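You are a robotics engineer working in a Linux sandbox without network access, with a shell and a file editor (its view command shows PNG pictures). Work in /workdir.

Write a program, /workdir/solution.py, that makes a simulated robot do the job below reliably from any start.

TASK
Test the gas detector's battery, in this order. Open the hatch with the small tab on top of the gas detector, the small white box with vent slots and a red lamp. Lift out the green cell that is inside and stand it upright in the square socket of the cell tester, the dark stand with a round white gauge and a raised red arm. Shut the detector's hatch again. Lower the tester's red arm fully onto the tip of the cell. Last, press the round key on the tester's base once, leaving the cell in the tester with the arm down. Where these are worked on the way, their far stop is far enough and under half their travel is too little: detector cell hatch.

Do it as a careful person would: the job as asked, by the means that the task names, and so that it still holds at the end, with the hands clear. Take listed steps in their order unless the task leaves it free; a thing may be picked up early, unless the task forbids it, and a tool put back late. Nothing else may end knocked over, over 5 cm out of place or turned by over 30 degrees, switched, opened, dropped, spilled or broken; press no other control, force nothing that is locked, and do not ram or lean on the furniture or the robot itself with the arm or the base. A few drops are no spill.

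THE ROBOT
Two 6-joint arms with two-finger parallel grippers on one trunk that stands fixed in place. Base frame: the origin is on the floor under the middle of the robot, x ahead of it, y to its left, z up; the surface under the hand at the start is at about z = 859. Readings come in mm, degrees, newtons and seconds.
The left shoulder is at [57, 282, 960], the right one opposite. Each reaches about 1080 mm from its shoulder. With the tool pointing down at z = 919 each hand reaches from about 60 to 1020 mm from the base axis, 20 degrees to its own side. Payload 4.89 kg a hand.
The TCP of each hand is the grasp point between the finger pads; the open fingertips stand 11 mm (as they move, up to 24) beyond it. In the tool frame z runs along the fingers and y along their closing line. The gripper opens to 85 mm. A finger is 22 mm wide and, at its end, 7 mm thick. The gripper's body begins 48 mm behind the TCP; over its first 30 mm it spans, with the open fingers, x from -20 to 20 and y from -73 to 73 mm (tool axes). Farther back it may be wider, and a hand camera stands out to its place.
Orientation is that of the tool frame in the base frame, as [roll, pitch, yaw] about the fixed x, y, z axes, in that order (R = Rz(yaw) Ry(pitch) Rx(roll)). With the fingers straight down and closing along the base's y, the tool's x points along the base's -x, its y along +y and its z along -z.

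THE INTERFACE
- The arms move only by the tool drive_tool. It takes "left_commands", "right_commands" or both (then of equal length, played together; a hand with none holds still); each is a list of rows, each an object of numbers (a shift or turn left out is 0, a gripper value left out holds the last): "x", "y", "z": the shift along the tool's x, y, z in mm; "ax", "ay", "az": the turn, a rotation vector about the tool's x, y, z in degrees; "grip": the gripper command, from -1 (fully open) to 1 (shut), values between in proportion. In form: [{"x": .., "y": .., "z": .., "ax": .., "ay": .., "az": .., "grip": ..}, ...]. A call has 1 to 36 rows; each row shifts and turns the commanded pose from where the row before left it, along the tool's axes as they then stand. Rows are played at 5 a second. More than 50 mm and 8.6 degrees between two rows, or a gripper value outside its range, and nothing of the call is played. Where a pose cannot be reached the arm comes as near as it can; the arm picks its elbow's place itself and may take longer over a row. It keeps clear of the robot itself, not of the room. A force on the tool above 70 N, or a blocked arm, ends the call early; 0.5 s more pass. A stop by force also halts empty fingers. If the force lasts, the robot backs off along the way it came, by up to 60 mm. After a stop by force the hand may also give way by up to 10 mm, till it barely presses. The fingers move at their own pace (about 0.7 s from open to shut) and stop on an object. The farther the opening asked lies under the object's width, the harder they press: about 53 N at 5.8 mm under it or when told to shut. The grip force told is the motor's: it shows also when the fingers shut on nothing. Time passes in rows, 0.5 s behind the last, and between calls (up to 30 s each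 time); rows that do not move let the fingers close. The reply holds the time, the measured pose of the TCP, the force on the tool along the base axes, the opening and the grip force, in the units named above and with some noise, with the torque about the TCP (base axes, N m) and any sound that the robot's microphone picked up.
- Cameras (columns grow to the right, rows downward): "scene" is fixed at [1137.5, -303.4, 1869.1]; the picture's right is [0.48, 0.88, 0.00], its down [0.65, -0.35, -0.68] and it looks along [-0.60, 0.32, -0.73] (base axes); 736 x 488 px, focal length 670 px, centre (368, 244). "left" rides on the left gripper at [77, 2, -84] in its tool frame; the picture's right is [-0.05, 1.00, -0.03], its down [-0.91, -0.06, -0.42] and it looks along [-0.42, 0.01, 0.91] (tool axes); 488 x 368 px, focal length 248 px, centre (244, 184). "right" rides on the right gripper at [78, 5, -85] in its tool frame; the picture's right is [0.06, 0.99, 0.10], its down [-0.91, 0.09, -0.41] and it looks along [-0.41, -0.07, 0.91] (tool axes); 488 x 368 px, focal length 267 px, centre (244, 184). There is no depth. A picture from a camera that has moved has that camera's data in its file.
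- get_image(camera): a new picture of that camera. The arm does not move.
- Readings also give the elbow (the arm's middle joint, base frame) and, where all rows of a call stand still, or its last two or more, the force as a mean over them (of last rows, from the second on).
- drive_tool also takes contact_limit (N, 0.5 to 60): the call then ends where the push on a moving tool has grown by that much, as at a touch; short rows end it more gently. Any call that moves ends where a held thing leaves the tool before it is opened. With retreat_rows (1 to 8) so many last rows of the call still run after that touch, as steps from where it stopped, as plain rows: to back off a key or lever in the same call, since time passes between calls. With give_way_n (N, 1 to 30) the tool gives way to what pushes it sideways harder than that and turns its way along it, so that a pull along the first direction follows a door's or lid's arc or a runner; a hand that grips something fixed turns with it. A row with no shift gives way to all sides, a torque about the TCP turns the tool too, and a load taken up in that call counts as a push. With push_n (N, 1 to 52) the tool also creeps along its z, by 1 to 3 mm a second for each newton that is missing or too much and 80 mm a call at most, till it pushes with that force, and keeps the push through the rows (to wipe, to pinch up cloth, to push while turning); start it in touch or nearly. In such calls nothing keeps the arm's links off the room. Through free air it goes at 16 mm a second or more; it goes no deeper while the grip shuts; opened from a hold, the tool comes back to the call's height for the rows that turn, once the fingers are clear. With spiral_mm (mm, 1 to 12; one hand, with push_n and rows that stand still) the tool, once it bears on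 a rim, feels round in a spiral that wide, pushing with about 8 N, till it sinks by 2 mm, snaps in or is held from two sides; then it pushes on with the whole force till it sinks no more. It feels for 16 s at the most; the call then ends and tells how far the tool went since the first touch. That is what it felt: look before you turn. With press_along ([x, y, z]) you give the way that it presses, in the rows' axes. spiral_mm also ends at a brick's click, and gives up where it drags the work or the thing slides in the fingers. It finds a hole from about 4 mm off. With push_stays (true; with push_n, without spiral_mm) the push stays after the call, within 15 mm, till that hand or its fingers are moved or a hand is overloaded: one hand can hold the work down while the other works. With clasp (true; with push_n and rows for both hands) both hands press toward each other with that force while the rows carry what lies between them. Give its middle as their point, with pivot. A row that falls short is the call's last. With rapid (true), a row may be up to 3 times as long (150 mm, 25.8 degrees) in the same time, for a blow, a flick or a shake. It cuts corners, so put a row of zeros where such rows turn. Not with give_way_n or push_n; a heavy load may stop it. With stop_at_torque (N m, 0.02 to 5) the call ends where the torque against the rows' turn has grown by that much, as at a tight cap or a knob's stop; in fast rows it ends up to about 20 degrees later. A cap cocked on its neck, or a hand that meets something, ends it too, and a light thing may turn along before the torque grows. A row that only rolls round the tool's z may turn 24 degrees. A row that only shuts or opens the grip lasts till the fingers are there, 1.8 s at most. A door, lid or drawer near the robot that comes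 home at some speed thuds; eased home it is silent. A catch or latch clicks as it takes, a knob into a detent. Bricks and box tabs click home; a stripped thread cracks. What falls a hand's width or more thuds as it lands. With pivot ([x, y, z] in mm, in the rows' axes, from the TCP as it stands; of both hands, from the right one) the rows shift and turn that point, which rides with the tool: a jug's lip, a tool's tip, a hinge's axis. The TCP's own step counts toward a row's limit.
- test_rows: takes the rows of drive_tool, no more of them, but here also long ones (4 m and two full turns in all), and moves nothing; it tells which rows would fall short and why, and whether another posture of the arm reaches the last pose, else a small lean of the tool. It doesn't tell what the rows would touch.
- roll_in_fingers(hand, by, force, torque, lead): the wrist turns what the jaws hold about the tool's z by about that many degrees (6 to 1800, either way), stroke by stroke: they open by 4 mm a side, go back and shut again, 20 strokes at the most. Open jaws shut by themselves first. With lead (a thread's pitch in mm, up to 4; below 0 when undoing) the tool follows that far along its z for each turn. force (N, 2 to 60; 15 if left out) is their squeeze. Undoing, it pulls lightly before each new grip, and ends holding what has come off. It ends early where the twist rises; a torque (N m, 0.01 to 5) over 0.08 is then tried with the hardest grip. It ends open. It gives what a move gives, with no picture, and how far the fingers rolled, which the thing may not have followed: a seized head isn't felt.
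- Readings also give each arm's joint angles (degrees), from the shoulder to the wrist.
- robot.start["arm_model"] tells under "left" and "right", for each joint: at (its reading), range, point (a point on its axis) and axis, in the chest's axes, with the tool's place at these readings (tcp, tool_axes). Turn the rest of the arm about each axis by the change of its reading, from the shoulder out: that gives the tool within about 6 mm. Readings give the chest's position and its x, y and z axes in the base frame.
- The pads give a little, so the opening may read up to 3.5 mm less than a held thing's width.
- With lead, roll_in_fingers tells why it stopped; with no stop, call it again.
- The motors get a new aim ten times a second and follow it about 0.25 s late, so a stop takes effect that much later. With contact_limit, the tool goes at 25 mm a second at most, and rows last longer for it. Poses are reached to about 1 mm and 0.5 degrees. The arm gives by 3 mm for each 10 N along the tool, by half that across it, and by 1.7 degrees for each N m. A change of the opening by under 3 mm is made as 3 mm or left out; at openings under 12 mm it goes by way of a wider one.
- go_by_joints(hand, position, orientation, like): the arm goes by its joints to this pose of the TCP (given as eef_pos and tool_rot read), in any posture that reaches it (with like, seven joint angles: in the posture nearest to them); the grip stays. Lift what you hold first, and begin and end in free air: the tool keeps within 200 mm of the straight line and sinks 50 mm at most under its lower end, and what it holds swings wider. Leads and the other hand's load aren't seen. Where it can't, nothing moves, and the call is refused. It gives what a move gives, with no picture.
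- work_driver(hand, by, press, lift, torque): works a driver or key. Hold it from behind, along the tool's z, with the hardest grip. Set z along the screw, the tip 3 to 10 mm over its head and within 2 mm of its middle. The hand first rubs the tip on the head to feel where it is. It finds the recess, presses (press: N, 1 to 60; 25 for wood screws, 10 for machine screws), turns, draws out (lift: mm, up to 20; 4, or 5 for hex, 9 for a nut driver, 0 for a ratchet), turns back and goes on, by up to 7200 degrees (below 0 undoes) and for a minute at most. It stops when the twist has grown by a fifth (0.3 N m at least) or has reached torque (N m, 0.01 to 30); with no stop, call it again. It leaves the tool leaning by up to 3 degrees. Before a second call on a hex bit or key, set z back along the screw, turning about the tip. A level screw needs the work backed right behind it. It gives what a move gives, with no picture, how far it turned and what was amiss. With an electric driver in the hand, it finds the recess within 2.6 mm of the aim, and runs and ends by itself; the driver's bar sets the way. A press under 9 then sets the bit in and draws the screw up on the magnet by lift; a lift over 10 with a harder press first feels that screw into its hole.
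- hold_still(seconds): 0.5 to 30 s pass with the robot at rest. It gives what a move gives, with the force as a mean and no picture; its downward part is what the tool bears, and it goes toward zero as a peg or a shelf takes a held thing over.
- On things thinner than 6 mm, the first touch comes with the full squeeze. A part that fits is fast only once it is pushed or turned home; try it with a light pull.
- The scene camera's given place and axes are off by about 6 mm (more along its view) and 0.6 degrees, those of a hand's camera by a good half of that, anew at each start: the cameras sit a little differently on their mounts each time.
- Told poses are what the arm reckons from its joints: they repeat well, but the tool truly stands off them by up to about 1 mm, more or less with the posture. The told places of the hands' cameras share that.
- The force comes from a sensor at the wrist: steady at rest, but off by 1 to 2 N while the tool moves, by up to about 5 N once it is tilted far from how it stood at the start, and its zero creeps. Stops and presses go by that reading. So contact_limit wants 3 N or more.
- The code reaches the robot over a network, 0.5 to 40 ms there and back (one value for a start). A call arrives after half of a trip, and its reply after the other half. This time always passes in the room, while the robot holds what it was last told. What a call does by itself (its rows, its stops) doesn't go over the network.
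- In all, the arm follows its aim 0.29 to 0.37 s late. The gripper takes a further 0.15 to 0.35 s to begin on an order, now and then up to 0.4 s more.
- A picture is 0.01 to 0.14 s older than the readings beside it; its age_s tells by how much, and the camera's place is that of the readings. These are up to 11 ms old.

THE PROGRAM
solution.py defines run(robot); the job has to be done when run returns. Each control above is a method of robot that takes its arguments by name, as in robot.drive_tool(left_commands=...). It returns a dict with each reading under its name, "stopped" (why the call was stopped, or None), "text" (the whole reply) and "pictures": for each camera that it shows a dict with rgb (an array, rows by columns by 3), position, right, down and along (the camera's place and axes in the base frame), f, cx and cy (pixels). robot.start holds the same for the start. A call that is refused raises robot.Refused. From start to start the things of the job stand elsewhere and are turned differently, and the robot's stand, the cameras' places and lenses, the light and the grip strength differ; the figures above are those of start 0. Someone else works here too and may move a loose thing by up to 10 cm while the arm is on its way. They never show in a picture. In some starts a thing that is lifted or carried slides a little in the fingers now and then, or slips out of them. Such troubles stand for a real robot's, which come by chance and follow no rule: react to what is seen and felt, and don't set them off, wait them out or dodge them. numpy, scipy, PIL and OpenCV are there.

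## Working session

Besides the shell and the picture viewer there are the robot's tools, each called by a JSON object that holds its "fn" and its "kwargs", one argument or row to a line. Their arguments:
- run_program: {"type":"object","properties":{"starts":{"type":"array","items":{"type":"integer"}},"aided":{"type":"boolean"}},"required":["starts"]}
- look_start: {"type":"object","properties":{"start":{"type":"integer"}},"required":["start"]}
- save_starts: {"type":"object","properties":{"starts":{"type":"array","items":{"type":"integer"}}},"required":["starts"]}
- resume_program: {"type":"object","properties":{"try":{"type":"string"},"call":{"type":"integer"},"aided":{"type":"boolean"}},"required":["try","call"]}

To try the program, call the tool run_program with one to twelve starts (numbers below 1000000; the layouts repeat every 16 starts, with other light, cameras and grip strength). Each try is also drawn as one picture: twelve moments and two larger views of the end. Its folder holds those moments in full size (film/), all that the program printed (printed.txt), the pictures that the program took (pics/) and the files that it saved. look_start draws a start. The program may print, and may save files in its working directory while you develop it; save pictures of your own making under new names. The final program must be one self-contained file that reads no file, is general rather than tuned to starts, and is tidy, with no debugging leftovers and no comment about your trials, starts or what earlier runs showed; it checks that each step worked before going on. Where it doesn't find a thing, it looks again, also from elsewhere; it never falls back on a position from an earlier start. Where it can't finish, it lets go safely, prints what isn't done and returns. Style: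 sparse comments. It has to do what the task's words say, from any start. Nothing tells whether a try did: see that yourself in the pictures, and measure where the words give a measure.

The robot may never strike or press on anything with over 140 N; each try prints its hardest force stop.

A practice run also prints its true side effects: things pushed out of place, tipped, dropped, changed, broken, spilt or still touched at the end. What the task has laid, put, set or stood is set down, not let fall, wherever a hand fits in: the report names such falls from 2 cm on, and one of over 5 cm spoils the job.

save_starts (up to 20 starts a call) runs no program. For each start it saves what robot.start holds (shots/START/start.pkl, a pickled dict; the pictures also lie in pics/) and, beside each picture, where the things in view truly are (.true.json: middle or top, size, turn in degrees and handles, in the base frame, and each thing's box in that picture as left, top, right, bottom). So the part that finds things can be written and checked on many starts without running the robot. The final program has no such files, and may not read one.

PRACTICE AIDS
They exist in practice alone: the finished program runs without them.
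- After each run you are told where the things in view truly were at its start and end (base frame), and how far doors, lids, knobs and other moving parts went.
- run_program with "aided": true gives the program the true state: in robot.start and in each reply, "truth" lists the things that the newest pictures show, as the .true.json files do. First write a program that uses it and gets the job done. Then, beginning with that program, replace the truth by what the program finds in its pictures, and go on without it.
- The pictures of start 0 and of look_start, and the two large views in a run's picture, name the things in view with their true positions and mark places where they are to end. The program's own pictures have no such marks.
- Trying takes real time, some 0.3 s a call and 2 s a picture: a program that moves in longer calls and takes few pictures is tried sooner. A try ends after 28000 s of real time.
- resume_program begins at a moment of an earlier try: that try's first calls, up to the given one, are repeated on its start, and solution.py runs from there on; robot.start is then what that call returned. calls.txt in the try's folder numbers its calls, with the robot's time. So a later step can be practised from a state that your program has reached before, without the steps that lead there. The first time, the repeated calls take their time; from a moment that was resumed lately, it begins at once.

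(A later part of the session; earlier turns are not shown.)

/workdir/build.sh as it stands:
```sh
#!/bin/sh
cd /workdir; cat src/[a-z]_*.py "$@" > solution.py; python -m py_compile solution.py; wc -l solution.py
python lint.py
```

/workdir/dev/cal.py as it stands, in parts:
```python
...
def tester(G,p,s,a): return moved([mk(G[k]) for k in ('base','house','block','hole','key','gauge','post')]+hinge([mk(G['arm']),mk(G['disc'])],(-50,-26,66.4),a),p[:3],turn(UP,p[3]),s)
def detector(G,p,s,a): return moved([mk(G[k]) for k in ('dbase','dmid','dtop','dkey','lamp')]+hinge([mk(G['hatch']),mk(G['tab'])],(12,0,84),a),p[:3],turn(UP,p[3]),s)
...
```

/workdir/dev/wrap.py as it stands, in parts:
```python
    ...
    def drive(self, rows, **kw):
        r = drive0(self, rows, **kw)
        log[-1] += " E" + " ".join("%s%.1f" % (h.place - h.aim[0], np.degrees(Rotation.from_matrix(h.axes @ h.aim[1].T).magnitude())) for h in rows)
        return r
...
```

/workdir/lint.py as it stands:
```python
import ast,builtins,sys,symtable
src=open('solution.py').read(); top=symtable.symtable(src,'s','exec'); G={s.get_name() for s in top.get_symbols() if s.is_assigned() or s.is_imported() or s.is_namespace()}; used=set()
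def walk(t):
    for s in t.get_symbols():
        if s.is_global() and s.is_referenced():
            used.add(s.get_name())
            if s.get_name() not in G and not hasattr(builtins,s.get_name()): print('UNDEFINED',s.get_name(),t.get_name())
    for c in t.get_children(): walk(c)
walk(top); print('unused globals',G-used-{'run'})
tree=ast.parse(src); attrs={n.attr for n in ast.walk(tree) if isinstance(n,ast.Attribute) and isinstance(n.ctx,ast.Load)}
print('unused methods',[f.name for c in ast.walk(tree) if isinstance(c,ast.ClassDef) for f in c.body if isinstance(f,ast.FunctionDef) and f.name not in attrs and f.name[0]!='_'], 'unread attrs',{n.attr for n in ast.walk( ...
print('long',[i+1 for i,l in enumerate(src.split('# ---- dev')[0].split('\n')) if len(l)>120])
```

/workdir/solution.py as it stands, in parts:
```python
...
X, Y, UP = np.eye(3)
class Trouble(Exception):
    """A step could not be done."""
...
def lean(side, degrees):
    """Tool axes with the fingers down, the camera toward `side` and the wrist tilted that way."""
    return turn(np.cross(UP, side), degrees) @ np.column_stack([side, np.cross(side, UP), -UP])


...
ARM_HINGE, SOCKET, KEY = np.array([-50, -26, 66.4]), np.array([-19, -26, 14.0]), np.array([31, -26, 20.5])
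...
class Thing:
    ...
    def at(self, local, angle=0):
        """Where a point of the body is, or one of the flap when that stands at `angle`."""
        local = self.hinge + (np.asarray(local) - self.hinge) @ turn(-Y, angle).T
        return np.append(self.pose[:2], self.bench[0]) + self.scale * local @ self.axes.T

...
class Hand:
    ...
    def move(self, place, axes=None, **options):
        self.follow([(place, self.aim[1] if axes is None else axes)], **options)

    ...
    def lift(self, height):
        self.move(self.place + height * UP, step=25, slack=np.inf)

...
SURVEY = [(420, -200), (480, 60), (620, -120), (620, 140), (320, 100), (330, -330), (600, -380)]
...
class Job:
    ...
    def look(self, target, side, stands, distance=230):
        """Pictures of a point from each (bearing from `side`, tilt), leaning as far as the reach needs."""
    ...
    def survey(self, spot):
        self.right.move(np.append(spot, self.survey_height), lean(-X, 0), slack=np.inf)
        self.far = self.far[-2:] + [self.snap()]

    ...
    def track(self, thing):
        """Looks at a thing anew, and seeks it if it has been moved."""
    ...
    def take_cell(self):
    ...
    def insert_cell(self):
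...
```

{"fn": "run_program", "kwargs": {
  "starts": [200,201,202,203,204,205]
}}

```text
start 200: the program ran to its end; ended at 244 s after 191 calls; force stops 0; side effects: none; picture: runs/025_start200/film.png
truly, at the start (base frame, mm): detector cell hatch middle [394.0, 16.0, 829.0], turned to -0.0 degrees (shut 0.0, open 130.0); tester bay top [425.0, -124.0, 772.0], turned -97.0 degrees; tester contact arm middle [430.0, -86.0, 844.0], turned to 112.4 degrees (shut 0.0, open 120.0); cell test key middle [419.0, -171.0, 775.0], slid to -0.0 (shut 0.0, open 3.0); door key card middle [586.0, -457.0, 758.0], turned -85.0 degrees; door key card middle [525.0, -459.0, 758.0], turned -89.0 degrees; ink pad middle [587.0, 105.0, 763.0], turned -84.0 degrees; door key card middle [650.0, -455.0, 758.0], turned -87.0 degrees; wrapped lavender soap middle [590.0, -555.0, 766.0], turned -85.0 degrees; wrapped lavender soap middle [531.0, -557.0, 766.0], turned 94.0 degrees; card write key middle [777.0, -454.0, 794.0], slid to -0.0 (shut 0.0, open 3.0); detector test key middle [398.0, 73.0, 841.0], slid to -0.0 (shut 0.0, open 3.0); guest shower gel bottle middle [583.0, -615.0, 794.0], turned -85.0 degrees; guest shower gel bottle middle [534.0, -616.0, 794.0], turned -88.0 degrees; cleaned stamp middle [505.0, 18.0, 790.0], turned -91.0 degrees; dental kit box middle [650.0, -609.0, 767.0], turned -88.0 degrees
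truly, at the end (base frame, mm): detector cell hatch middle [393.0, 13.0, 829.0], turned to -0.0 degrees (shut 0.0, open 130.0); rechargeable cell middle [425.0, -125.0, 795.0], turned -7.0 degrees; tester bay top [424.0, -124.0, 772.0], turned -97.0 degrees; tester contact arm middle [425.0, -118.0, 822.0], turned to -0.0 degrees (shut 0.0, open 120.0); cell test key middle [418.0, -170.0, 775.0], slid to -0.0 (shut 0.0, open 3.0); cell tester middle [446.0, -145.0, 803.0], turned -97.0 degrees; changeover card middle [530.0, -80.0, 758.0], turned -83.0 degrees; cleaned stamp middle [505.0, 18.0, 790.0], turned -91.0 degrees; detector test key middle [397.0, 70.0, 841.0], slid to -0.0 (shut 0.0, open 3.0); gas detector middle [395.0, 49.0, 798.0], turned -94.0 degrees; shampoo drawer middle [437.0, -72.0, 622.0], slid to 0.0 (shut 0.0, open 356.0); ink pad middle [587.0, 105.0, 763.0], turned -84.0 degrees; door key card middle [586.0, -457.0, 758.0], turned -85.0 degrees; cotton guest napkin middle [685.0, 678.0, 809.0], its own corners [[823.0, 519.0, 809.0], [804.0, 839.0, 811.0], [556.0, 832.0, 810.0], [575.0, 511.0, 810.0]], 100% lying open; charger contact bar middle [802.0, -209.0, 824.0], turned to -0.0 degrees (shut 0.0, open 110.0); door key card middle [650.0, -455.0, 758.0], turned -87.0 degrees
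truly, parts that move: detector cell hatch turns from 0 (shut) to 130 (open) degrees: -0 at the start, -0 to 130 on the way, -0 at the end; tester contact arm turns from 0 (shut) to 120 (open) degrees: 112.4 at the start, -0 to 114.1 on the way, -0 at the end; cell test key slides from 0 (shut) to 3 (open) mm: -0 at the start, -0 to 2.8 on the way, -0 at the end; card write key slides from 0 (shut) to 3 (open) mm: -0 at the start, -0 to -0 on the way, -0 at the end; detector test key slides from 0 (shut) to 3 (open) mm: -0 at the start, -0 to -0 on the way, -0 at the end; shampoo drawer slides from 0 (shut) to 356 (open) mm: 0 at the start, 0 to 0 on the way, 0 at the end; charger contact bar turns from 0 (shut) to 110 (open) degrees: -0 at the start, -0 to -0 on the way, -0 at the end; soaps drawer slides from 0 (shut) to 356 (open) mm: 0 at the start, 0 to 0 on the way, 0 at the end
The cell has been tested.

start 201: the program ran to its end; ended at 238 s after 189 calls; force stops 0; side effects: none; picture: runs/025_start201/film.png
truly, at the start (base frame, mm): detector cell hatch middle [483.0, 42.0, 846.0], turned to -0.0 degrees (shut 0.0, open 130.0); tester bay top [494.0, -107.0, 789.0], turned -102.0 degrees; tester contact arm middle [502.0, -68.0, 859.0], turned to 120.0 degrees (shut 0.0, open 120.0); cell test key middle [484.0, -153.0, 793.0], slid to -0.0 (shut 0.0, open 3.0); detector test key middle [476.0, 99.0, 858.0], slid to -0.0 (shut 0.0, open 3.0); cell tester middle [513.0, -130.0, 821.0], turned -102.0 degrees; door key card middle [578.0, -435.0, 777.0], turned -93.0 degrees; gas detector middle [478.0, 78.0, 816.0], turned -82.0 degrees; door key card middle [638.0, -437.0, 777.0], turned -89.0 degrees; door key card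 middle [705.0, -440.0, 777.0], turned -91.0 degrees; wrapped lavender soap middle [576.0, -531.0, 784.0], turned -91.0 degrees; cleaned stamp middle [592.0, 32.0, 808.0], turned -96.0 degrees; changeover card middle [611.0, -66.0, 777.0], turned -88.0 degrees; wrapped lavender soap middle [635.0, -533.0, 784.0], turned -89.0 degrees; ink pad middle [682.0, 110.0, 782.0], turned -89.0 degrees; guest shower gel bottle middle [573.0, -589.0, 816.0], turned -92.0 degrees
truly, at the end (base frame, mm): detector cell hatch middle [483.0, 41.0, 846.0], turned to -0.0 degrees (shut 0.0, open 130.0); rechargeable cell middle [492.0, -106.0, 813.0], turned 0.0 degrees; tester bay top [493.0, -107.0, 789.0], turned -102.0 degrees; tester contact arm middle [494.0, -102.0, 839.0], turned to -0.0 degrees (shut 0.0, open 120.0); cell test key middle [483.0, -153.0, 793.0], slid to -0.0 (shut 0.0, open 3.0); cell tester middle [513.0, -130.0, 821.0], turned -102.0 degrees; changeover card middle [611.0, -66.0, 777.0], turned -88.0 degrees; cleaned stamp middle [592.0, 32.0, 808.0], turned -96.0 degrees; detector test key middle [475.0, 98.0, 858.0], slid to -0.0 (shut 0.0, open 3.0); gas detector middle [478.0, 77.0, 816.0], turned -82.0 degrees; ink pad middle [682.0, 110.0, 782.0], turned -89.0 degrees; charger contact bar middle [879.0, -212.0, 842.0], turned to -0.0 degrees (shut 0.0, open 110.0); cell charger middle [882.0, -212.0, 795.0], turned -91.0 degrees
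truly, parts that move: detector cell hatch turns from 0 (shut) to 130 (open) degrees: -0 at the start, -0 to 130 on the way, -0 at the end; tester contact arm turns from 0 (shut) to 120 (open) degrees: 120 at the start, -0 to 120 on the way, -0 at the end; cell test key slides from 0 (shut) to 3 (open) mm: -0 at the start, -0 to 2.8 on the way, -0 at the end; detector test key slides from 0 (shut) to 3 (open) mm: -0 at the start, -0 to -0 on the way, -0 at the end; charger contact bar turns from 0 (shut) to 110 (open) degrees: -0 at the start, -0 to -0 on the way, -0 at the end; card write key slides from 0 (shut) to 3 (open) mm: -0 at the start, -0 to -0 on the way, -0 at the end; shampoo drawer slides from 0 (shut) to 365 (open) mm: 0 at the start, 0 to 0 on the way, 0 at the end; soaps drawer slides from 0 (shut) to 365 (open) mm: 0 at the start, 0 to 0 on the way, 0 at the end
The cell has been tested.

start 202: the program ran to its end; ended at 233 s after 186 calls; force stops 0; side effects: none; picture: runs/025_start202/film.png
truly, at the start (base frame, mm): detector cell hatch middle [445.0, 78.0, 861.0], turned to -0.0 degrees (shut 0.0, open 130.0); tester bay top [489.0, -79.0, 804.0], turned -74.0 degrees; tester contact arm middle [478.0, -40.0, 874.0], turned to 120.0 degrees (shut 0.0, open 120.0); cell test key middle [502.0, -124.0, 807.0], slid to -0.0 (shut 0.0, open 3.0); ink pad middle [656.0, 164.0, 796.0], turned -81.0 degrees; detector test key middle [458.0, 134.0, 873.0], slid to -0.0 (shut 0.0, open 3.0); cell tester middle [517.0, -90.0, 835.0], turned -74.0 degrees; cleaned stamp middle [574.0, 73.0, 822.0], turned -88.0 degrees; gas detector middle [453.0, 114.0, 830.0], turned -103.0 degrees; changeover card middle [606.0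, -23.0, 791.0], turned -80.0 degrees; door key card middle [623.0, -396.0, 791.0], turned -85.0 degrees; door key card middle [684.0, -390.0, 791.0], turned -82.0 degrees
truly, at the end (base frame, mm): detector cell hatch middle [444.0, 77.0, 861.0], turned to -0.0 degrees (shut 0.0, open 130.0); rechargeable cell middle [489.0, -80.0, 827.0], turned 31.0 degrees; tester bay top [490.0, -79.0, 804.0], turned -74.0 degrees; tester contact arm middle [488.0, -74.0, 854.0], turned to -0.0 degrees (shut 0.0, open 120.0); cell test key middle [503.0, -125.0, 807.0], slid to -0.0 (shut 0.0, open 3.0); cell tester middle [518.0, -90.0, 835.0], turned -74.0 degrees; changeover card middle [606.0, -23.0, 791.0], turned -80.0 degrees; cleaned stamp middle [574.0, 73.0, 822.0], turned -88.0 degrees; detector test key middle [457.0, 133.0, 873.0], slid to -0.0 (shut 0.0, open 3.0); gas detector middle [452.0, 112.0, 830.0], turned -103.0 degrees; door key card middle [623.0, -396.0, 791.0], turned -85.0 degrees; door key card middle [684.0, -390.0, 791.0], turned -82.0 degrees; ink pad middle [656.0, 164.0, 796.0], turned -81.0 degrees; door key card middle [752.0, -384.0, 791.0], turned -84.0 degrees; charger contact bar middle [898.0, -132.0, 856.0], turned to -0.0 degrees (shut 0.0, open 110.0); wrapped lavender soap middle [633.0, -493.0, 798.0], turned 97.0 degrees
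truly, parts that move: detector cell hatch turns from 0 (shut) to 130 (open) degrees: -0 at the start, -0 to 130 on the way, -0 at the end; tester contact arm turns from 0 (shut) to 120 (open) degrees: 120 at the start, -0 to 120 on the way, -0 at the end; cell test key slides from 0 (shut) to 3 (open) mm: -0 at the start, -0 to 2.8 on the way, -0 at the end; detector test key slides from 0 (shut) to 3 (open) mm: -0 at the start, -0 to -0 on the way, -0 at the end; charger contact bar turns from 0 (shut) to 110 (open) degrees: -0 at the start, -0 to -0 on the way, -0 at the end
The cell has been tested.

start 203: the program ran to its end; ended at 249 s after 190 calls; force stops 0; side effects: none; picture: runs/025_start203/film.png
truly, at the start (base frame, mm): detector cell hatch middle [458.0, 98.0, 968.0], turned to -0.0 degrees (shut 0.0, open 130.0); tester bay top [469.0, -72.0, 902.0], turned -95.0 degrees; tester contact arm middle [473.0, -26.0, 983.0], turned to 120.0 degrees (shut 0.0, open 120.0); cell test key middle [464.0, -126.0, 907.0], slid to -0.0 (shut 0.0, open 3.0); detector test key middle [466.0, 163.0, 982.0], slid to -0.0 (shut 0.0, open 3.0); cell tester middle [495.0, -95.0, 939.0], turned -95.0 degrees; gas detector middle [463.0, 140.0, 933.0], turned -97.0 degrees; changeover card middle [611.0, -29.0, 888.0], turned -83.0 degrees; cleaned stamp middle [582.0, 82.0, 924.0], turned -91.0 degrees; ink pad middle [677.0, 180.0, 894.0], turned -84.0 degrees; door key card middle [605.0, -455.0, 888.0], turned -89.0 degrees; door key card middle [675.0, -453.0, 888.0], turned -85.0 degrees; door key card middle [749.0, -450.0, 888.0], turned -87.0 degrees
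truly, at the end (base frame, mm): detector cell hatch middle [457.0, 95.0, 968.0], turned to -0.0 degrees (shut 0.0, open 130.0); rechargeable cell middle [469.0, -73.0, 930.0], turned -5.0 degrees; tester bay top [469.0, -72.0, 903.0], turned -95.0 degrees; tester contact arm middle [470.0, -66.0, 960.0], turned to -0.0 degrees (shut 0.0, open 120.0); cell test key middle [464.0, -126.0, 907.0], slid to -0.0 (shut 0.0, open 3.0); cell tester middle [495.0, -95.0, 939.0], turned -95.0 degrees; changeover card middle [611.0, -29.0, 888.0], turned -83.0 degrees; cleaned stamp middle [582.0, 82.0, 924.0], turned -91.0 degrees; detector test key middle [465.0, 160.0, 982.0], slid to -0.0 (shut 0.0, open 3.0); gas detector middle [462.0, 137.0, 933.0], turned -97.0 degrees; door key card middle [605.0, -455.0, 888.0], turned -89.0 degrees; ink pad middle [677.0, 180.0, 894.0], turned -84.0 degrees; door key card middle [675.0, -453.0, 888.0], turned -85.0 degrees
truly, parts that move: detector cell hatch turns from 0 (shut) to 130 (open) degrees: -0 at the start, -0 to 130 on the way, -0 at the end; tester contact arm turns from 0 (shut) to 120 (open) degrees: 120 at the start, -0 to 120 on the way, -0 at the end; cell test key slides from 0 (shut) to 3 (open) mm: -0 at the start, -0 to 3.2 on the way, -0 at the end; detector test key slides from 0 (shut) to 3 (open) mm: -0 at the start, -0 to -0 on the way, -0 at the end
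The cell has been tested.

start 204: the program ran to its end; ended at 238 s after 187 calls; force stops 0; side effects: none; picture: runs/025_start204/film.png
truly, at the start (base frame, mm): detector cell hatch middle [436.0, 82.0, 949.0], turned to -0.0 degrees (shut 0.0, open 130.0); tester bay top [427.0, -71.0, 890.0], turned -83.0 degrees; tester contact arm middle [422.0, -31.0, 963.0], turned to 115.4 degrees (shut 0.0, open 120.0); cell test key middle [432.0, -118.0, 894.0], slid to -0.0 (shut 0.0, open 3.0); cell tester middle [453.0, -86.0, 923.0], turned -83.0 degrees; detector test key middle [450.0, 139.0, 961.0], slid to -0.0 (shut 0.0, open 3.0); changeover card middle [565.0, -20.0, 877.0], turned -87.0 degrees; door key card middle [534.0, -411.0, 878.0], turned -93.0 degrees; door key card middle [597.0, -414.0, 878.0], turned -89.0 degrees; gas detector middle [445.0, 118.0, 917.0], turned -104.0 degrees; door key card middle [659.0, -416.0, 878.0], turned -91.0 degrees; charger contact bar middle [827.0, -171.0, 944.0], turned to -0.0 degrees (shut 0.0, open 110.0); cleaned stamp middle [546.0, 84.0, 910.0], turned -95.0 degrees; ink pad middle [633.0, 169.0, 883.0], turned -88.0 degrees; wrapped lavender soap middle [593.0, -515.0, 901.0], turned -89.0 degrees; cell charger middle [830.0, -171.0, 896.0], turned -90.0 degrees
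truly, at the end (base frame, mm): detector cell hatch middle [435.0, 80.0, 949.0], turned to -0.0 degrees (shut 0.0, open 130.0); rechargeable cell middle [427.0, -71.0, 915.0], turned 6.0 degrees; tester bay top [427.0, -70.0, 890.0], turned -83.0 degrees; tester contact arm middle [426.0, -65.0, 941.0], turned to -0.0 degrees (shut 0.0, open 120.0); cell test key middle [432.0, -118.0, 894.0], slid to -0.0 (shut 0.0, open 3.0); cell tester middle [453.0, -86.0, 923.0], turned -83.0 degrees; changeover card middle [565.0, -20.0, 877.0], turned -87.0 degrees; detector test key middle [449.0, 136.0, 961.0], slid to -0.0 (shut 0.0, open 3.0); gas detector middle [444.0, 116.0, 917.0], turned -104.0 degrees; cleaned stamp middle [546.0, 84.0, 910.0], turned -95.0 degrees; shampoo drawer middle [473.0, -5.0, 720.0], slid to 0.0 (shut 0.0, open 354.0); door key card middle [534.0, -411.0, 878.0], turned -93.0 degrees; ink pad middle [633.0, 169.0, 883.0], turned -88.0 degrees; door key card middle [659.0, -416.0, 878.0], turned -91.0 degrees; charger contact bar middle [827.0, -171.0, 944.0], turned to -0.0 degrees (shut 0.0, open 110.0); cell charger middle [830.0, -171.0, 896.0], turned -90.0 degrees
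truly, parts that move: detector cell hatch turns from 0 (shut) to 130 (open) degrees: -0 at the start, -0 to 130 on the way, -0 at the end; tester contact arm turns from 0 (shut) to 120 (open) degrees: 115.4 at the start, -0 to 115.5 on the way, -0 at the end; cell test key slides from 0 (shut) to 3 (open) mm: -0 at the start, -0 to 2.9 on the way, -0 at the end; detector test key slides from 0 (shut) to 3 (open) mm: -0 at the start, -0 to -0 on the way, -0 at the end; charger contact bar turns from 0 (shut) to 110 (open) degrees: -0 at the start, -0 to -0 on the way, -0 at the end; card write key slides from 0 (shut) to 3 (open) mm: -0 at the start, -0 to -0 on the way, -0 at the end; shampoo drawer slides from 0 (shut) to 354 (open) mm: 0 at the start, 0 to 0 on the way, 0 at the end; soaps drawer slides from 0 (shut) to 354 (open) mm: 0 at the start, 0 to 0 on the way, 0 at the end
The cell has been tested.

start 205: the program ran to its end; ended at 233 s after 187 calls; force stops 0; side effects: none; picture: runs/025_start205/film.png
truly, at the start (base frame, mm): detector cell hatch middle [363.0, 130.0, 861.0], turned to -0.0 degrees (shut 0.0, open 130.0); tester bay top [381.0, 0.0, 805.0], turned -82.0 degrees; tester contact arm middle [376.0, 39.0, 874.0], turned to 115.8 degrees (shut 0.0, open 120.0); cell test key middle [387.0, -45.0, 808.0], slid to -0.0 (shut 0.0, open 3.0); charger contact bar middle [759.0, -91.0, 857.0], turned to -0.0 degrees (shut 0.0, open 110.0); cell charger middle [762.0, -91.0, 810.0], turned -87.0 degrees; cell tester middle [407.0, -14.0, 836.0], turned -82.0 degrees; card write key middle [732.0, -328.0, 828.0], slid to -0.0 (shut 0.0, open 3.0); cell charger plug middle [903.0, -58.0, 956.0], turned -87.0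 degrees; door key card middle [610.0, -328.0, 792.0], turned -88.0 degrees; door key card middle [549.0, -329.0, 792.0], turned -86.0 degrees; key card coder middle [771.0, -275.0, 808.0], turned -87.0 degrees; ink pad middle [555.0, 216.0, 798.0], turned -85.0 degrees; key card coder plug middle [914.0, -261.0, 956.0], turned -87.0 degrees; changeover card middle [498.0, 37.0, 792.0], turned -84.0 degrees; door key card middle [489.0, -330.0, 792.0], turned -89.0 degrees
truly, at the end (base frame, mm): detector cell hatch middle [362.0, 130.0, 861.0], turned to -0.0 degrees (shut 0.0, open 130.0); rechargeable cell middle [381.0, 1.0, 828.0], turned 9.0 degrees; tester bay top [381.0, 1.0, 805.0], turned -82.0 degrees; tester contact arm middle [380.0, 6.0, 854.0], turned to -0.0 degrees (shut 0.0, open 120.0); cell test key middle [387.0, -45.0, 808.0], slid to -0.0 (shut 0.0, open 3.0); cell tester middle [407.0, -14.0, 836.0], turned -82.0 degrees; changeover card middle [498.0, 37.0, 792.0], turned -84.0 degrees; cleaned stamp middle [475.0, 132.0, 823.0], turned -92.0 degrees; detector test key middle [376.0, 184.0, 873.0], slid to -0.0 (shut 0.0, open 3.0); gas detector middle [371.0, 164.0, 831.0], turned -105.0 degrees; ink pad middle [555.0, 216.0, 798.0], turned -85.0 degrees; charger contact bar middle [759.0, -91.0, 857.0], turned to -0.0 degrees (shut 0.0, open 110.0); cell charger middle [762.0, -91.0, 810.0], turned -87.0 degrees; cotton guest napkin middle [651.0, 783.0, 802.0], its own corners [[785.0, 626.0, 801.0], [769.0, 940.0, 803.0], [527.0, 936.0, 802.0], [542.0, 622.0, 802.0]], 100% lying open
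truly, parts that move: detector cell hatch turns from 0 (shut) to 130 (open) degrees: -0 at the start, -0 to 130 on the way, -0 at the end; tester contact arm turns from 0 (shut) to 120 (open) degrees: 115.8 at the start, -0 to 119.8 on the way, -0 at the end; cell test key slides from 0 (shut) to 3 (open) mm: -0 at the start, -0 to 2.8 on the way, -0 at the end; charger contact bar turns from 0 (shut) to 110 (open) degrees: -0 at the start, -0 to -0 on the way, -0 at the end; card write key slides from 0 (shut) to 3 (open) mm: -0 at the start, -0 to -0 on the way, -0 at the end; detector test key slides from 0 (shut) to 3 (open) mm: -0 at the start, -0 to -0 on the way, -0 at the end
The cell has been tested.
```

View /workdir/runs/025_start205/film.png

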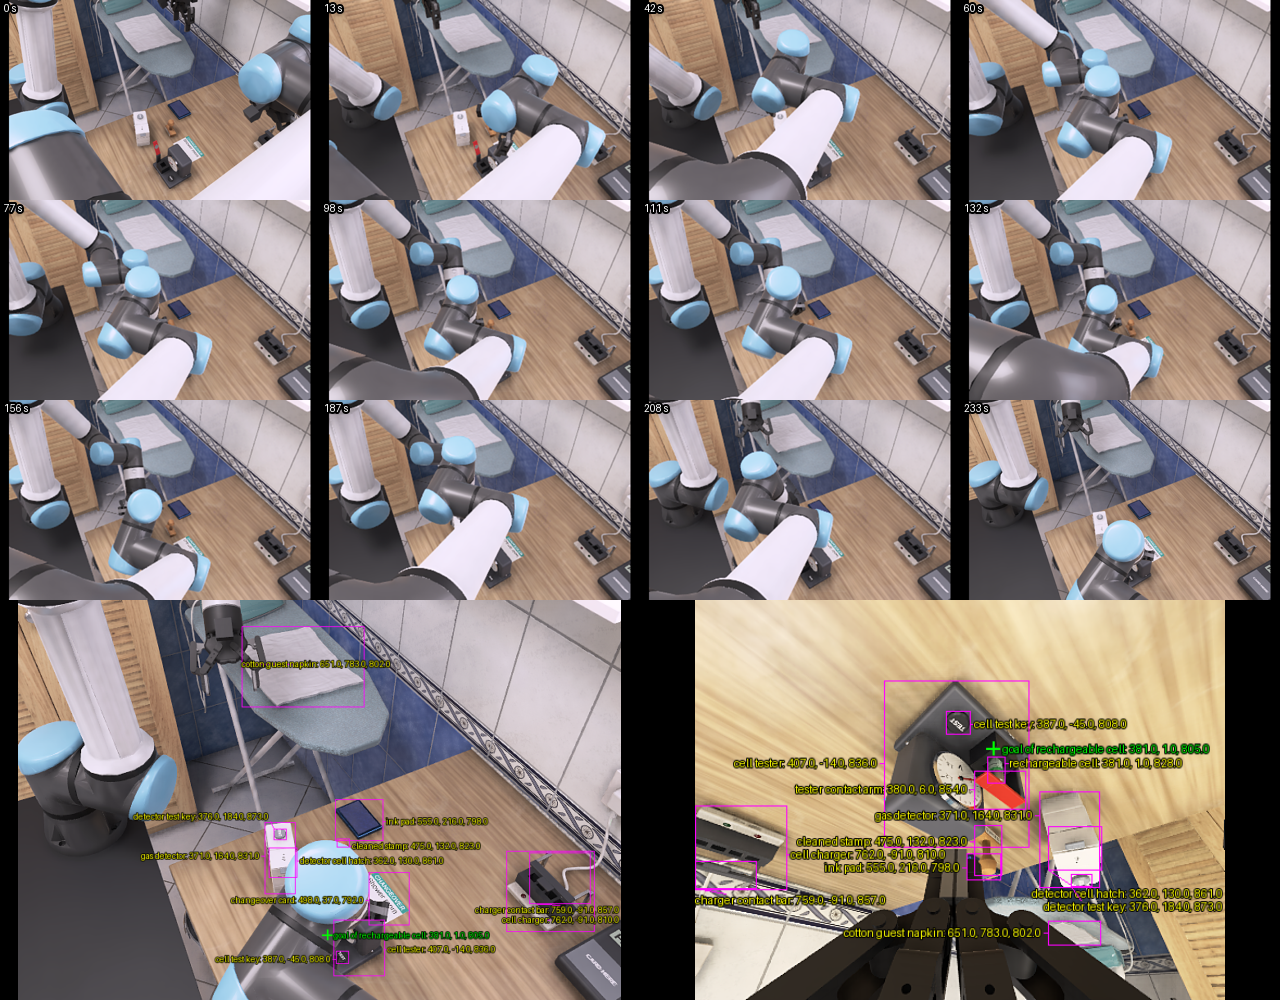

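```bash
cd /workdir && python rep.py 023 | cut -c1-150; python rep.py 025 | cut -c1-150; ls runs | grep -E "^01[5-9]|^020" | tr '\n' ' '; ls runs/020_start98; head -c 1500 runs/020_start98/printed.txt
```

```text
023_start129 g42 pull10 N13 shut9 arm14 key7 holds2 sw4 ins1 search0.61,0.5,0.55 fol0.5 [([5, 1, 31], 1)]
023_start130 g49 pull16 N24 shut18 arm7 key6 holds2 sw4 ins1 search0.54,0.57,0.57 fol0.46 |tes@20:move_cell/tr[-1.  1.  0. -1.] [([3, 1, 31], 1)]
023_start131 g50 pull19 N27 shut22 arm8 key12 holds4 sw4 ins1 search0.57,0.56,0.62 fol0.47 |arm@23:move_cell/tr[2.5] [([4, 0, 31], 1)]
023_start132 g57 pull13 N20 shut20 arm9 key8 holds2 sw4 ins1 search0.61,0.56,0.56 fol0.49 [([4, 0, 31], 0)]
023_start133 g95 pull11 N25 shut12 arm8 key8 holds2 sw4 ins1 search0.59,0.53,0.61 fol0.49 [([4, 0, 33], 0)]
023_start134 g24 pull10 N15 shut11 arm12 key8 holds4 sw4 ins1 search0.56,0.49,0.6 fol0.5 [([2, -1, 32], 0)]
023_start135 g96 pull11 N21 shut0 arm0 key0 holds2 sw4 ins1 search0.57,0.52,0.59 fol0.53 [([3, 1, 31], 1)]
023_start136 g47 pull9 N13 shut8 arm12 key8 holds2 sw4 ins1 search0.55,0.54,0.6 fol0.47 |tes@20:move_cell/tr[ 0.  1.  0. -1.] |arm@20:move_cell/tr[2.]
023_start137 g51 pull8 N10 shut7 arm10 key8 holds2 sw4 ins1 search0.59,0.49,0.5 fol0.5 |tes@20:move_cell/tr[ 0.  1.  0. -1.] [([2, 1, 31], 0)]
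023_start140 g45 pull9 N13 shut8 arm7 key9 holds2 sw4 ins1 search0.59,0.57,0.59 fol0.52 |tes@20:move_cell/tr[-1.  2.  0. -1.] |arm@20:move_cell/tr[3.8
023_start141 g51 pull13 N17 shut12 arm11 key6 holds2 sw4 ins1 search0.62,0.44,0.49 fol0.49 |tes@20:move_cell/tr[ 0.  1.  0. -1.] [([3, 0, 32], 0)]
023_start143 g50 pull4 N13 shut10 arm25 key11 holds2 sw4 ins2 search0.59,0.53,0.57 fol0.51 |arm@20:move_cell/tr[7.] [([3, 0, 31], 1)]
025_start200 g93 pull17 N25 shut12 arm11 key10 holds2 sw4 ins1 search0.57,0.55,0.59 fol0.5
025_start201 g41 pull17 N34 shut10 arm8 key9 holds2 sw4 ins1 search0.6,0.47,0.57 fol0.41
025_start202 g39 pull4 N8 shut9 arm17 key11 holds2 sw4 ins1 search0.58,0.58,0.54 fol0.47
025_start203 g40 pull11 N16 shut11 arm16 key6 holds2 sw4 ins1 search0.58,0.51,0.54 fol0.49
025_start204 g85 pull7 N14 shut10 arm10 key8 holds2 sw4 ins1 search0.59,0.55,0.58 fol0.5
025_start205 g58 pull16 N23 shut7 arm8 key8 holds2 sw4 ins1 search0.55,0.49,0.54 fol0.51
015_start15 016_start15 017_start15 018_start0 018_start15 018_start5 018_start7 019_start13 019_start15 019_start5 019_start7 020_start101 020_start102 020_start103 020_start104 020_start106 020_start107 020_start109 020_start110 020_start111 020_start96 020_start97 020_start98 calls.txt
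data.pkl
film
film.png
pics
printed.txt
solution.py
catch 20 N 27 grip 89.2 86.6 sunk 1.2 31 [-1.  2. -6.] [-0. -2.  3.] 37.1 F6 59.0 F6 130.0 130.0 120.0
[ 5  0 33] 0 [ 4  1 33] 1 STOP  [ 0. -0.  1.]F7 65.6 F8 9.7 [click] STOP  close 67 -0.0
arm [click] 6 -0.0 key [click] 2 2.9
```

```bash
cd /workdir && for r in 024_start135 025_start201 025_start200; do echo $r; ./lg $r | grep pull_tab | sed 's/open_hatch.take_hold.unlatch.//; s/ E\[.*//' | cut -c1-170; done
```

```text
024_start135
93.5 pull_tab  R p[733.5 63.9 1065.9] F[-0.2 1.5 0.8] w20.4 g95.6 |  
94.4 pull_tab  L p[743.3 145.9 1031.1] F[-0.5 -2.8 15.6] w54.8 g93.8 ; R p[733.5 64.2 1066.4] F[-1.3 -0.1 -1.5] w20.4 g95.7 |  
95.3 pull_tab  L p[743.4 145.9 1032.7] F[2.2 -1.8 4.9] w54.8 g93.6 ; R p[733.6 63.7 1068.4] F[-1.8 1.2 -6.7] w20.4 g95.9 |  
96.1 pull_tab  L p[743.4 146.1 1031.8] F[-0.4 -0.8 5.6] w54.8 g93.4 ; R p[733.3 63.6 1069.5] F[0.2 0.5 -7.1] w20.4 g96.0 |  
96.9 pull_tab  L p[743.7 146.1 1031.3] F[-0.8 -0.9 9.6] w54.8 g93.1 ; R p[733.6 63.9 1069.9] F[1.3 1.1 -10.0] w20.4 g96.6 |  
97.8 pull_tab  L p[743.6 145.7 1031.3] F[-2.6 -0.2 14.8] w54.8 g93.7 ; R p[733.6 63.5 1072.1] F[1.6 0.4 -11.5] w20.4 g95.9 |  
98.6 pull_tab  L p[743.4 145.9 1031.2] F[-1.5 -1.1 15.3] w54.8 g93.4 ; R p[733.5 63.7 1073.6] F[2.4 0.5 -10.1] w20.4 g95.8 |  
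99.4 pull_tab  L p[743.4 145.9 1031.2] F[-1.8 -1.3 16.1] w54.8 g93.5 ; R p[733.5 63.9 1075.4] F[2.3 1.3 -12.8] w20.4 g95.7 |  
100.3 pull_tab  L p[743.4 145.2 1031.2] F[-2.2 -0.8 20.5] w54.8 g93.2 ; R p[733.4 63.4 1076.6] F[2.5 2.1 -14.1] w20.4 g95.9 |  
101.1 pull_tab  L p[743.4 145.2 1031.1] F[-1.2 -1.6 21.3] w54.8 g92.8 ; R p[733.5 63.6 1078.1] F[1.2 1.7 -15.7] w20.4 g95.3 |  
102.0 pull_tab  L p[743.2 145.1 1031.3] F[-1.3 -1.7 22.7] w54.8 g93.5 ; R p[732.9 63.6 1078.9] F[1.7 0.5 -18.1] w20.4 g95.9 |  
102.8 pull_tab  L p[743.3 145.3 1031.3] F[-1.3 -1.1 24.8] w54.8 g92.9 ; R p[733.2 63.9 1080.3] F[0.2 0.3 -20.9] w20.4 g95.2 |  
103.6 pull_tab  L p[743.3 145.3 1031.3] F[-2.7 -1.5 28.6] w54.8 g93.3 ; R p[733.1 64.1 1081.0] F[2.1 1.9 -23.7] w20.4 g95.6 |  
104.5 pull_tab  L p[743.4 144.8 1031.8] F[-1.7 -2.0 31.6] w54.8 g93.2 ; R p[733.6 63.6 1082.0] F[0.1 2.0 -27.0] w20.4 g95.2 |  
105.3 pull_tab  L p[743.4 144.8 1031.8] F[-2.0 -3.3 34.9] w54.8 g93.2 ; R p[733.5 64.1 1083.5] F[2.1 3.7 -29.8] w20.4 g95.9 |  
106.1 pull_tab  L p[743.4 144.5 1032.0] F[-3.1 -3.4 38.2] w54.8 g92.8 ; R p[733.4 63.7 1084.4] F[3.6 4.3 -30.5] w20.4 g95.7 |  
107.0 pull_tab  L p[743.3 144.4 1032.1] F[-3.5 -3.3 39.1] w54.8 g93.0 ; R p[733.3 63.9 1085.8] F[3.5 3.8 -31.9] w20.4 g96.0 |  
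107.8 pull_tab  L p[743.4 144.4 1032.0] F[-4.0 -2.3 41.6] w54.8 g92.7 ; R p[733.3 64.3 1087.6] F[4.3 4.3 -31.8] w20.4 g96.4 |  
108.7 pull_tab  L p[743.4 144.2 1032.0] F[-3.5 -2.9 41.7] w54.8 g93.0 ; R p[733.2 64.2 1089.4] F[4.1 5.6 -31.7] w20.4 g95.2 |  
109.5 pull_tab  L p[743.2 144.9 1032.6] F[-0.5 -1.6 1.5] w54.8 g92.8 ; R p[733.0 64.8 1089.9] F[-0.3 2.1 -3.5] w20.4 g95.4 |  
025_start201
66.6 pull_tab  R p[486.8 10.6 861.8] F[0.5 -0.2 0.7] w18.5 g40.3 |  
67.7 pull_tab  L p[476.9 87.8 825.5] F[-1.0 0.9 4.8] w48.4 g39.6 ; R p[487.0 10.4 862.2] F[1.8 -1.7 -4.1] w18.5 g41.3 |  
68.5 pull_tab  L p[476.9 88.0 825.5] F[-0.6 -0.9 9.2] w48.4 g39.9 ; R p[487.0 10.8 862.7] F[2.0 -0.1 -7.7] w18.5 g41.0 |  
69.4 pull_tab  L p[477.2 88.3 825.5] F[-1.6 2.6 14.5] w48.4 g40.2 ; R p[487.1 10.7 867.3] F[0.0 -0.5 -4.1] w18.5 g40.6 |  
70.2 pull_tab  L p[477.3 87.8 825.6] F[-0.8 0.7 8.0] w48.4 g40.1 ; R p[487.4 10.2 868.3] F[1.8 -0.6 -5.4] w18.5 g41.0 |  
71.0 pull_tab  L p[477.1 87.7 825.6] F[-0.6 0.2 16.5] w48.4 g39.4 ; R p[486.9 10.3 869.1] F[1.6 -0.1 -6.5] w18.5 g40.8 |  
71.8 pull_tab  L p[477.3 87.6 825.6] F[0.6 0.2 12.8] w48.4 g40.2 ; R p[487.2 10.2 870.2] F[0.4 0.2 -10.7] w18.5 g40.7 |  
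72.7 pull_tab  L p[477.6 87.4 825.6] F[-2.7 1.6 18.8] w48.4 g39.9 ; R p[487.2 10.1 871.7] F[2.1 0.1 -12.8] w18.5 g40.5 |  
73.5 pull_tab  L p[477.9 87.3 825.3] F[-2.5 0.9 19.2] w48.4 g40.1 ; R p[487.4 10.0 872.5] F[1.6 -0.8 -13.5] w18.5 g40.9 |  
74.3 pull_tab  L p[477.6 87.4 825.3] F[-1.0 -1.8 21.1] w48.4 g40.0 ; R p[487.2 10.3 873.5] F[2.2 0.8 -17.3] w18.5 g40.9 |  
75.2 pull_tab  L p[478.1 87.6 825.3] F[-8.3 -0.6 34.4] w48.4 g39.5 ; R p[487.6 10.2 875.6] F[3.2 0.3 -17.0] w18.5 g40.7 |  
76.0 pull_tab  L p[477.9 87.9 825.3] F[0.5 -1.5 15.7] w48.4 g39.9 ; R p[487.3 10.4 879.6] F[1.6 1.2 -13.0] w18.5 g41.2 |  
77.0 pull_tab  L p[478.0 88.5 825.3] F[2.2 -1.5 -0.1] w48.4 g40.2 ; R p[487.8 11.2 879.8] F[-1.2 1.9 0.4] w18.5 g40.6 |  
025_start200
63.8 pull_tab  R p[391.0 -16.8 844.5] F[-0.7 -1.4 0.3] w18.9 g91.7 |  
64.7 pull_tab  L p[396.9 61.5 807.8] F[0.1 0.4 2.7] w49.9 g90.0 ; R p[390.9 -17.0 845.2] F[-0.2 -0.6 -4.1] w18.9 g91.1 |  
65.6 pull_tab  L p[397.1 61.2 807.9] F[-1.8 1.5 9.2] w49.9 g89.7 ; R p[391.0 -17.2 845.6] F[0.8 -1.7 -8.1] w18.9 g92.4 |  
66.5 pull_tab  L p[397.1 61.0 808.0] F[-0.6 2.0 13.9] w49.9 g89.8 ; R p[390.9 -17.3 845.7] F[-0.1 -1.7 -12.7] w18.9 g91.6 |  
67.3 pull_tab  L p[397.4 61.2 807.6] F[0.0 3.2 12.8] w49.9 g89.7 ; R p[391.2 -17.5 851.2] F[-0.2 -2.7 -5.5] w18.9 g91.5 |  
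68.2 pull_tab  L p[397.1 61.3 807.6] F[-0.1 -2.1 13.1] w49.9 g89.0 ; R p[391.0 -17.2 853.5] F[-0.5 0.5 -5.9] w18.9 g91.7 |  
69.1 pull_tab  L p[396.9 61.1 807.5] F[-0.6 2.6 16.6] w49.9 g89.1 ; R p[390.9 -17.6 855.0] F[-2.5 -3.6 0.4] w18.9 g91.6 |  
70.0 pull_tab  L p[396.8 60.6 807.6] F[-0.6 0.4 6.6] w49.9 g89.1 ; R p[390.7 -17.3 855.7] F[-0.3 -0.6 -7.8] w18.9 g91.9 |  
70.8 pull_tab  L p[397.1 60.3 807.5] F[-0.1 -1.0 11.9] w49.9 g89.4 ; R p[391.2 -17.8 856.8] F[-0.4 0.2 -10.3] w18.9 g91.5 |  
71.7 pull_tab  L p[397.0 60.1 807.4] F[-1.6 0.6 17.8] w49.9 g89.9 ; R p[391.0 -17.7 858.2] F[0.5 0.3 -12.7] w18.9 g91.1 |  
72.6 pull_tab  L p[397.3 60.4 807.5] F[-1.8 -1.3 15.1] w49.9 g88.9 ; R p[391.2 -16.9 859.3] F[0.4 0.9 -14.5] w18.9 g91.8 |  
73.5 pull_tab  L p[397.2 59.9 807.6] F[-3.1 -0.4 25.2] w49.9 g88.8 ; R p[391.2 -17.2 860.9] F[-0.4 -0.4 -15.7] w18.9 g92.0 |  
74.4 pull_tab  L p[397.3 59.8 807.6] F[-3.1 0.2 22.1] w49.9 g89.5 ; R p[391.2 -17.3 862.5] F[1.6 0.1 -16.9] w18.9 g91.7 |  
75.2 pull_tab  L p[397.3 59.7 807.6] F[-2.7 -1.1 24.1] w49.9 g89.2 ; R p[391.4 -17.0 864.9] F[2.2 1.5 -16.4] w18.9 g91.7 |  
76.1 pull_tab  L p[397.2 59.4 807.6] F[2.7 0.5 0.4] w49.9 g89.0 ; R p[391.5 -17.8 865.7] F[-3.8 -0.8 -1.3] w18.9 g91.8 |  
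```

```bash
cd /workdir && cp solution.py dev/solution_025.py && cp -r src dev/src_025 && cat > dev/drop0.py <<'EOF'


def _insert(self):
    right = self.right
    axes = lean(-self.tester.axes[:, 1], 22)
    goal = self.tester.at(SOCKET) - axes @ self.held + 90 * UP
    k = int(abs(self.rig.robot.start["left_eef_pos"][0]) * 10) % 5 / 4
    print("drop at", k)
    right.move(right.place + k * (goal - right.place) * (1, 1, 0), axes if k > 0.4 else None)
    r = right.drive([{}] * 4, 30)
    print(r, self.rig.readings.get("heard"))
    self.held = None
    right.lift(40)
    self.track(self.detector)
    for spot in SURVEY[:4]:
        self.survey(spot)
        T = {t["name"]: t for t in self.rig.readings["truth"]}
        print(T.get("rechargeable cell"))
        if "rechargeable cell" in T: c = np.array(T["rechargeable cell"]["centre"])
    print("local det", (c - self.detector.at((0, 0, 0))) @ self.detector.axes, "tes", (c - self.tester.at((0, 0, 0))) @ self.tester.axes)
    self.look(c, -X, ((0, 0), (60, -20), (-50, -20), (0, -25)))
    raise Trouble("end")
Job.insert_cell = _insert
Job.move_cell = lambda self: (self.take_cell(), self.insert_cell())
EOF
./build.sh dev/drop0.py dev/wrap.py
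```

```text
1062 solution.py
unused globals {'CELL_LENGTH', 'sys', 'gap'}
unused methods [] unread attrs {'merits', 'results'}
long [1010]
```

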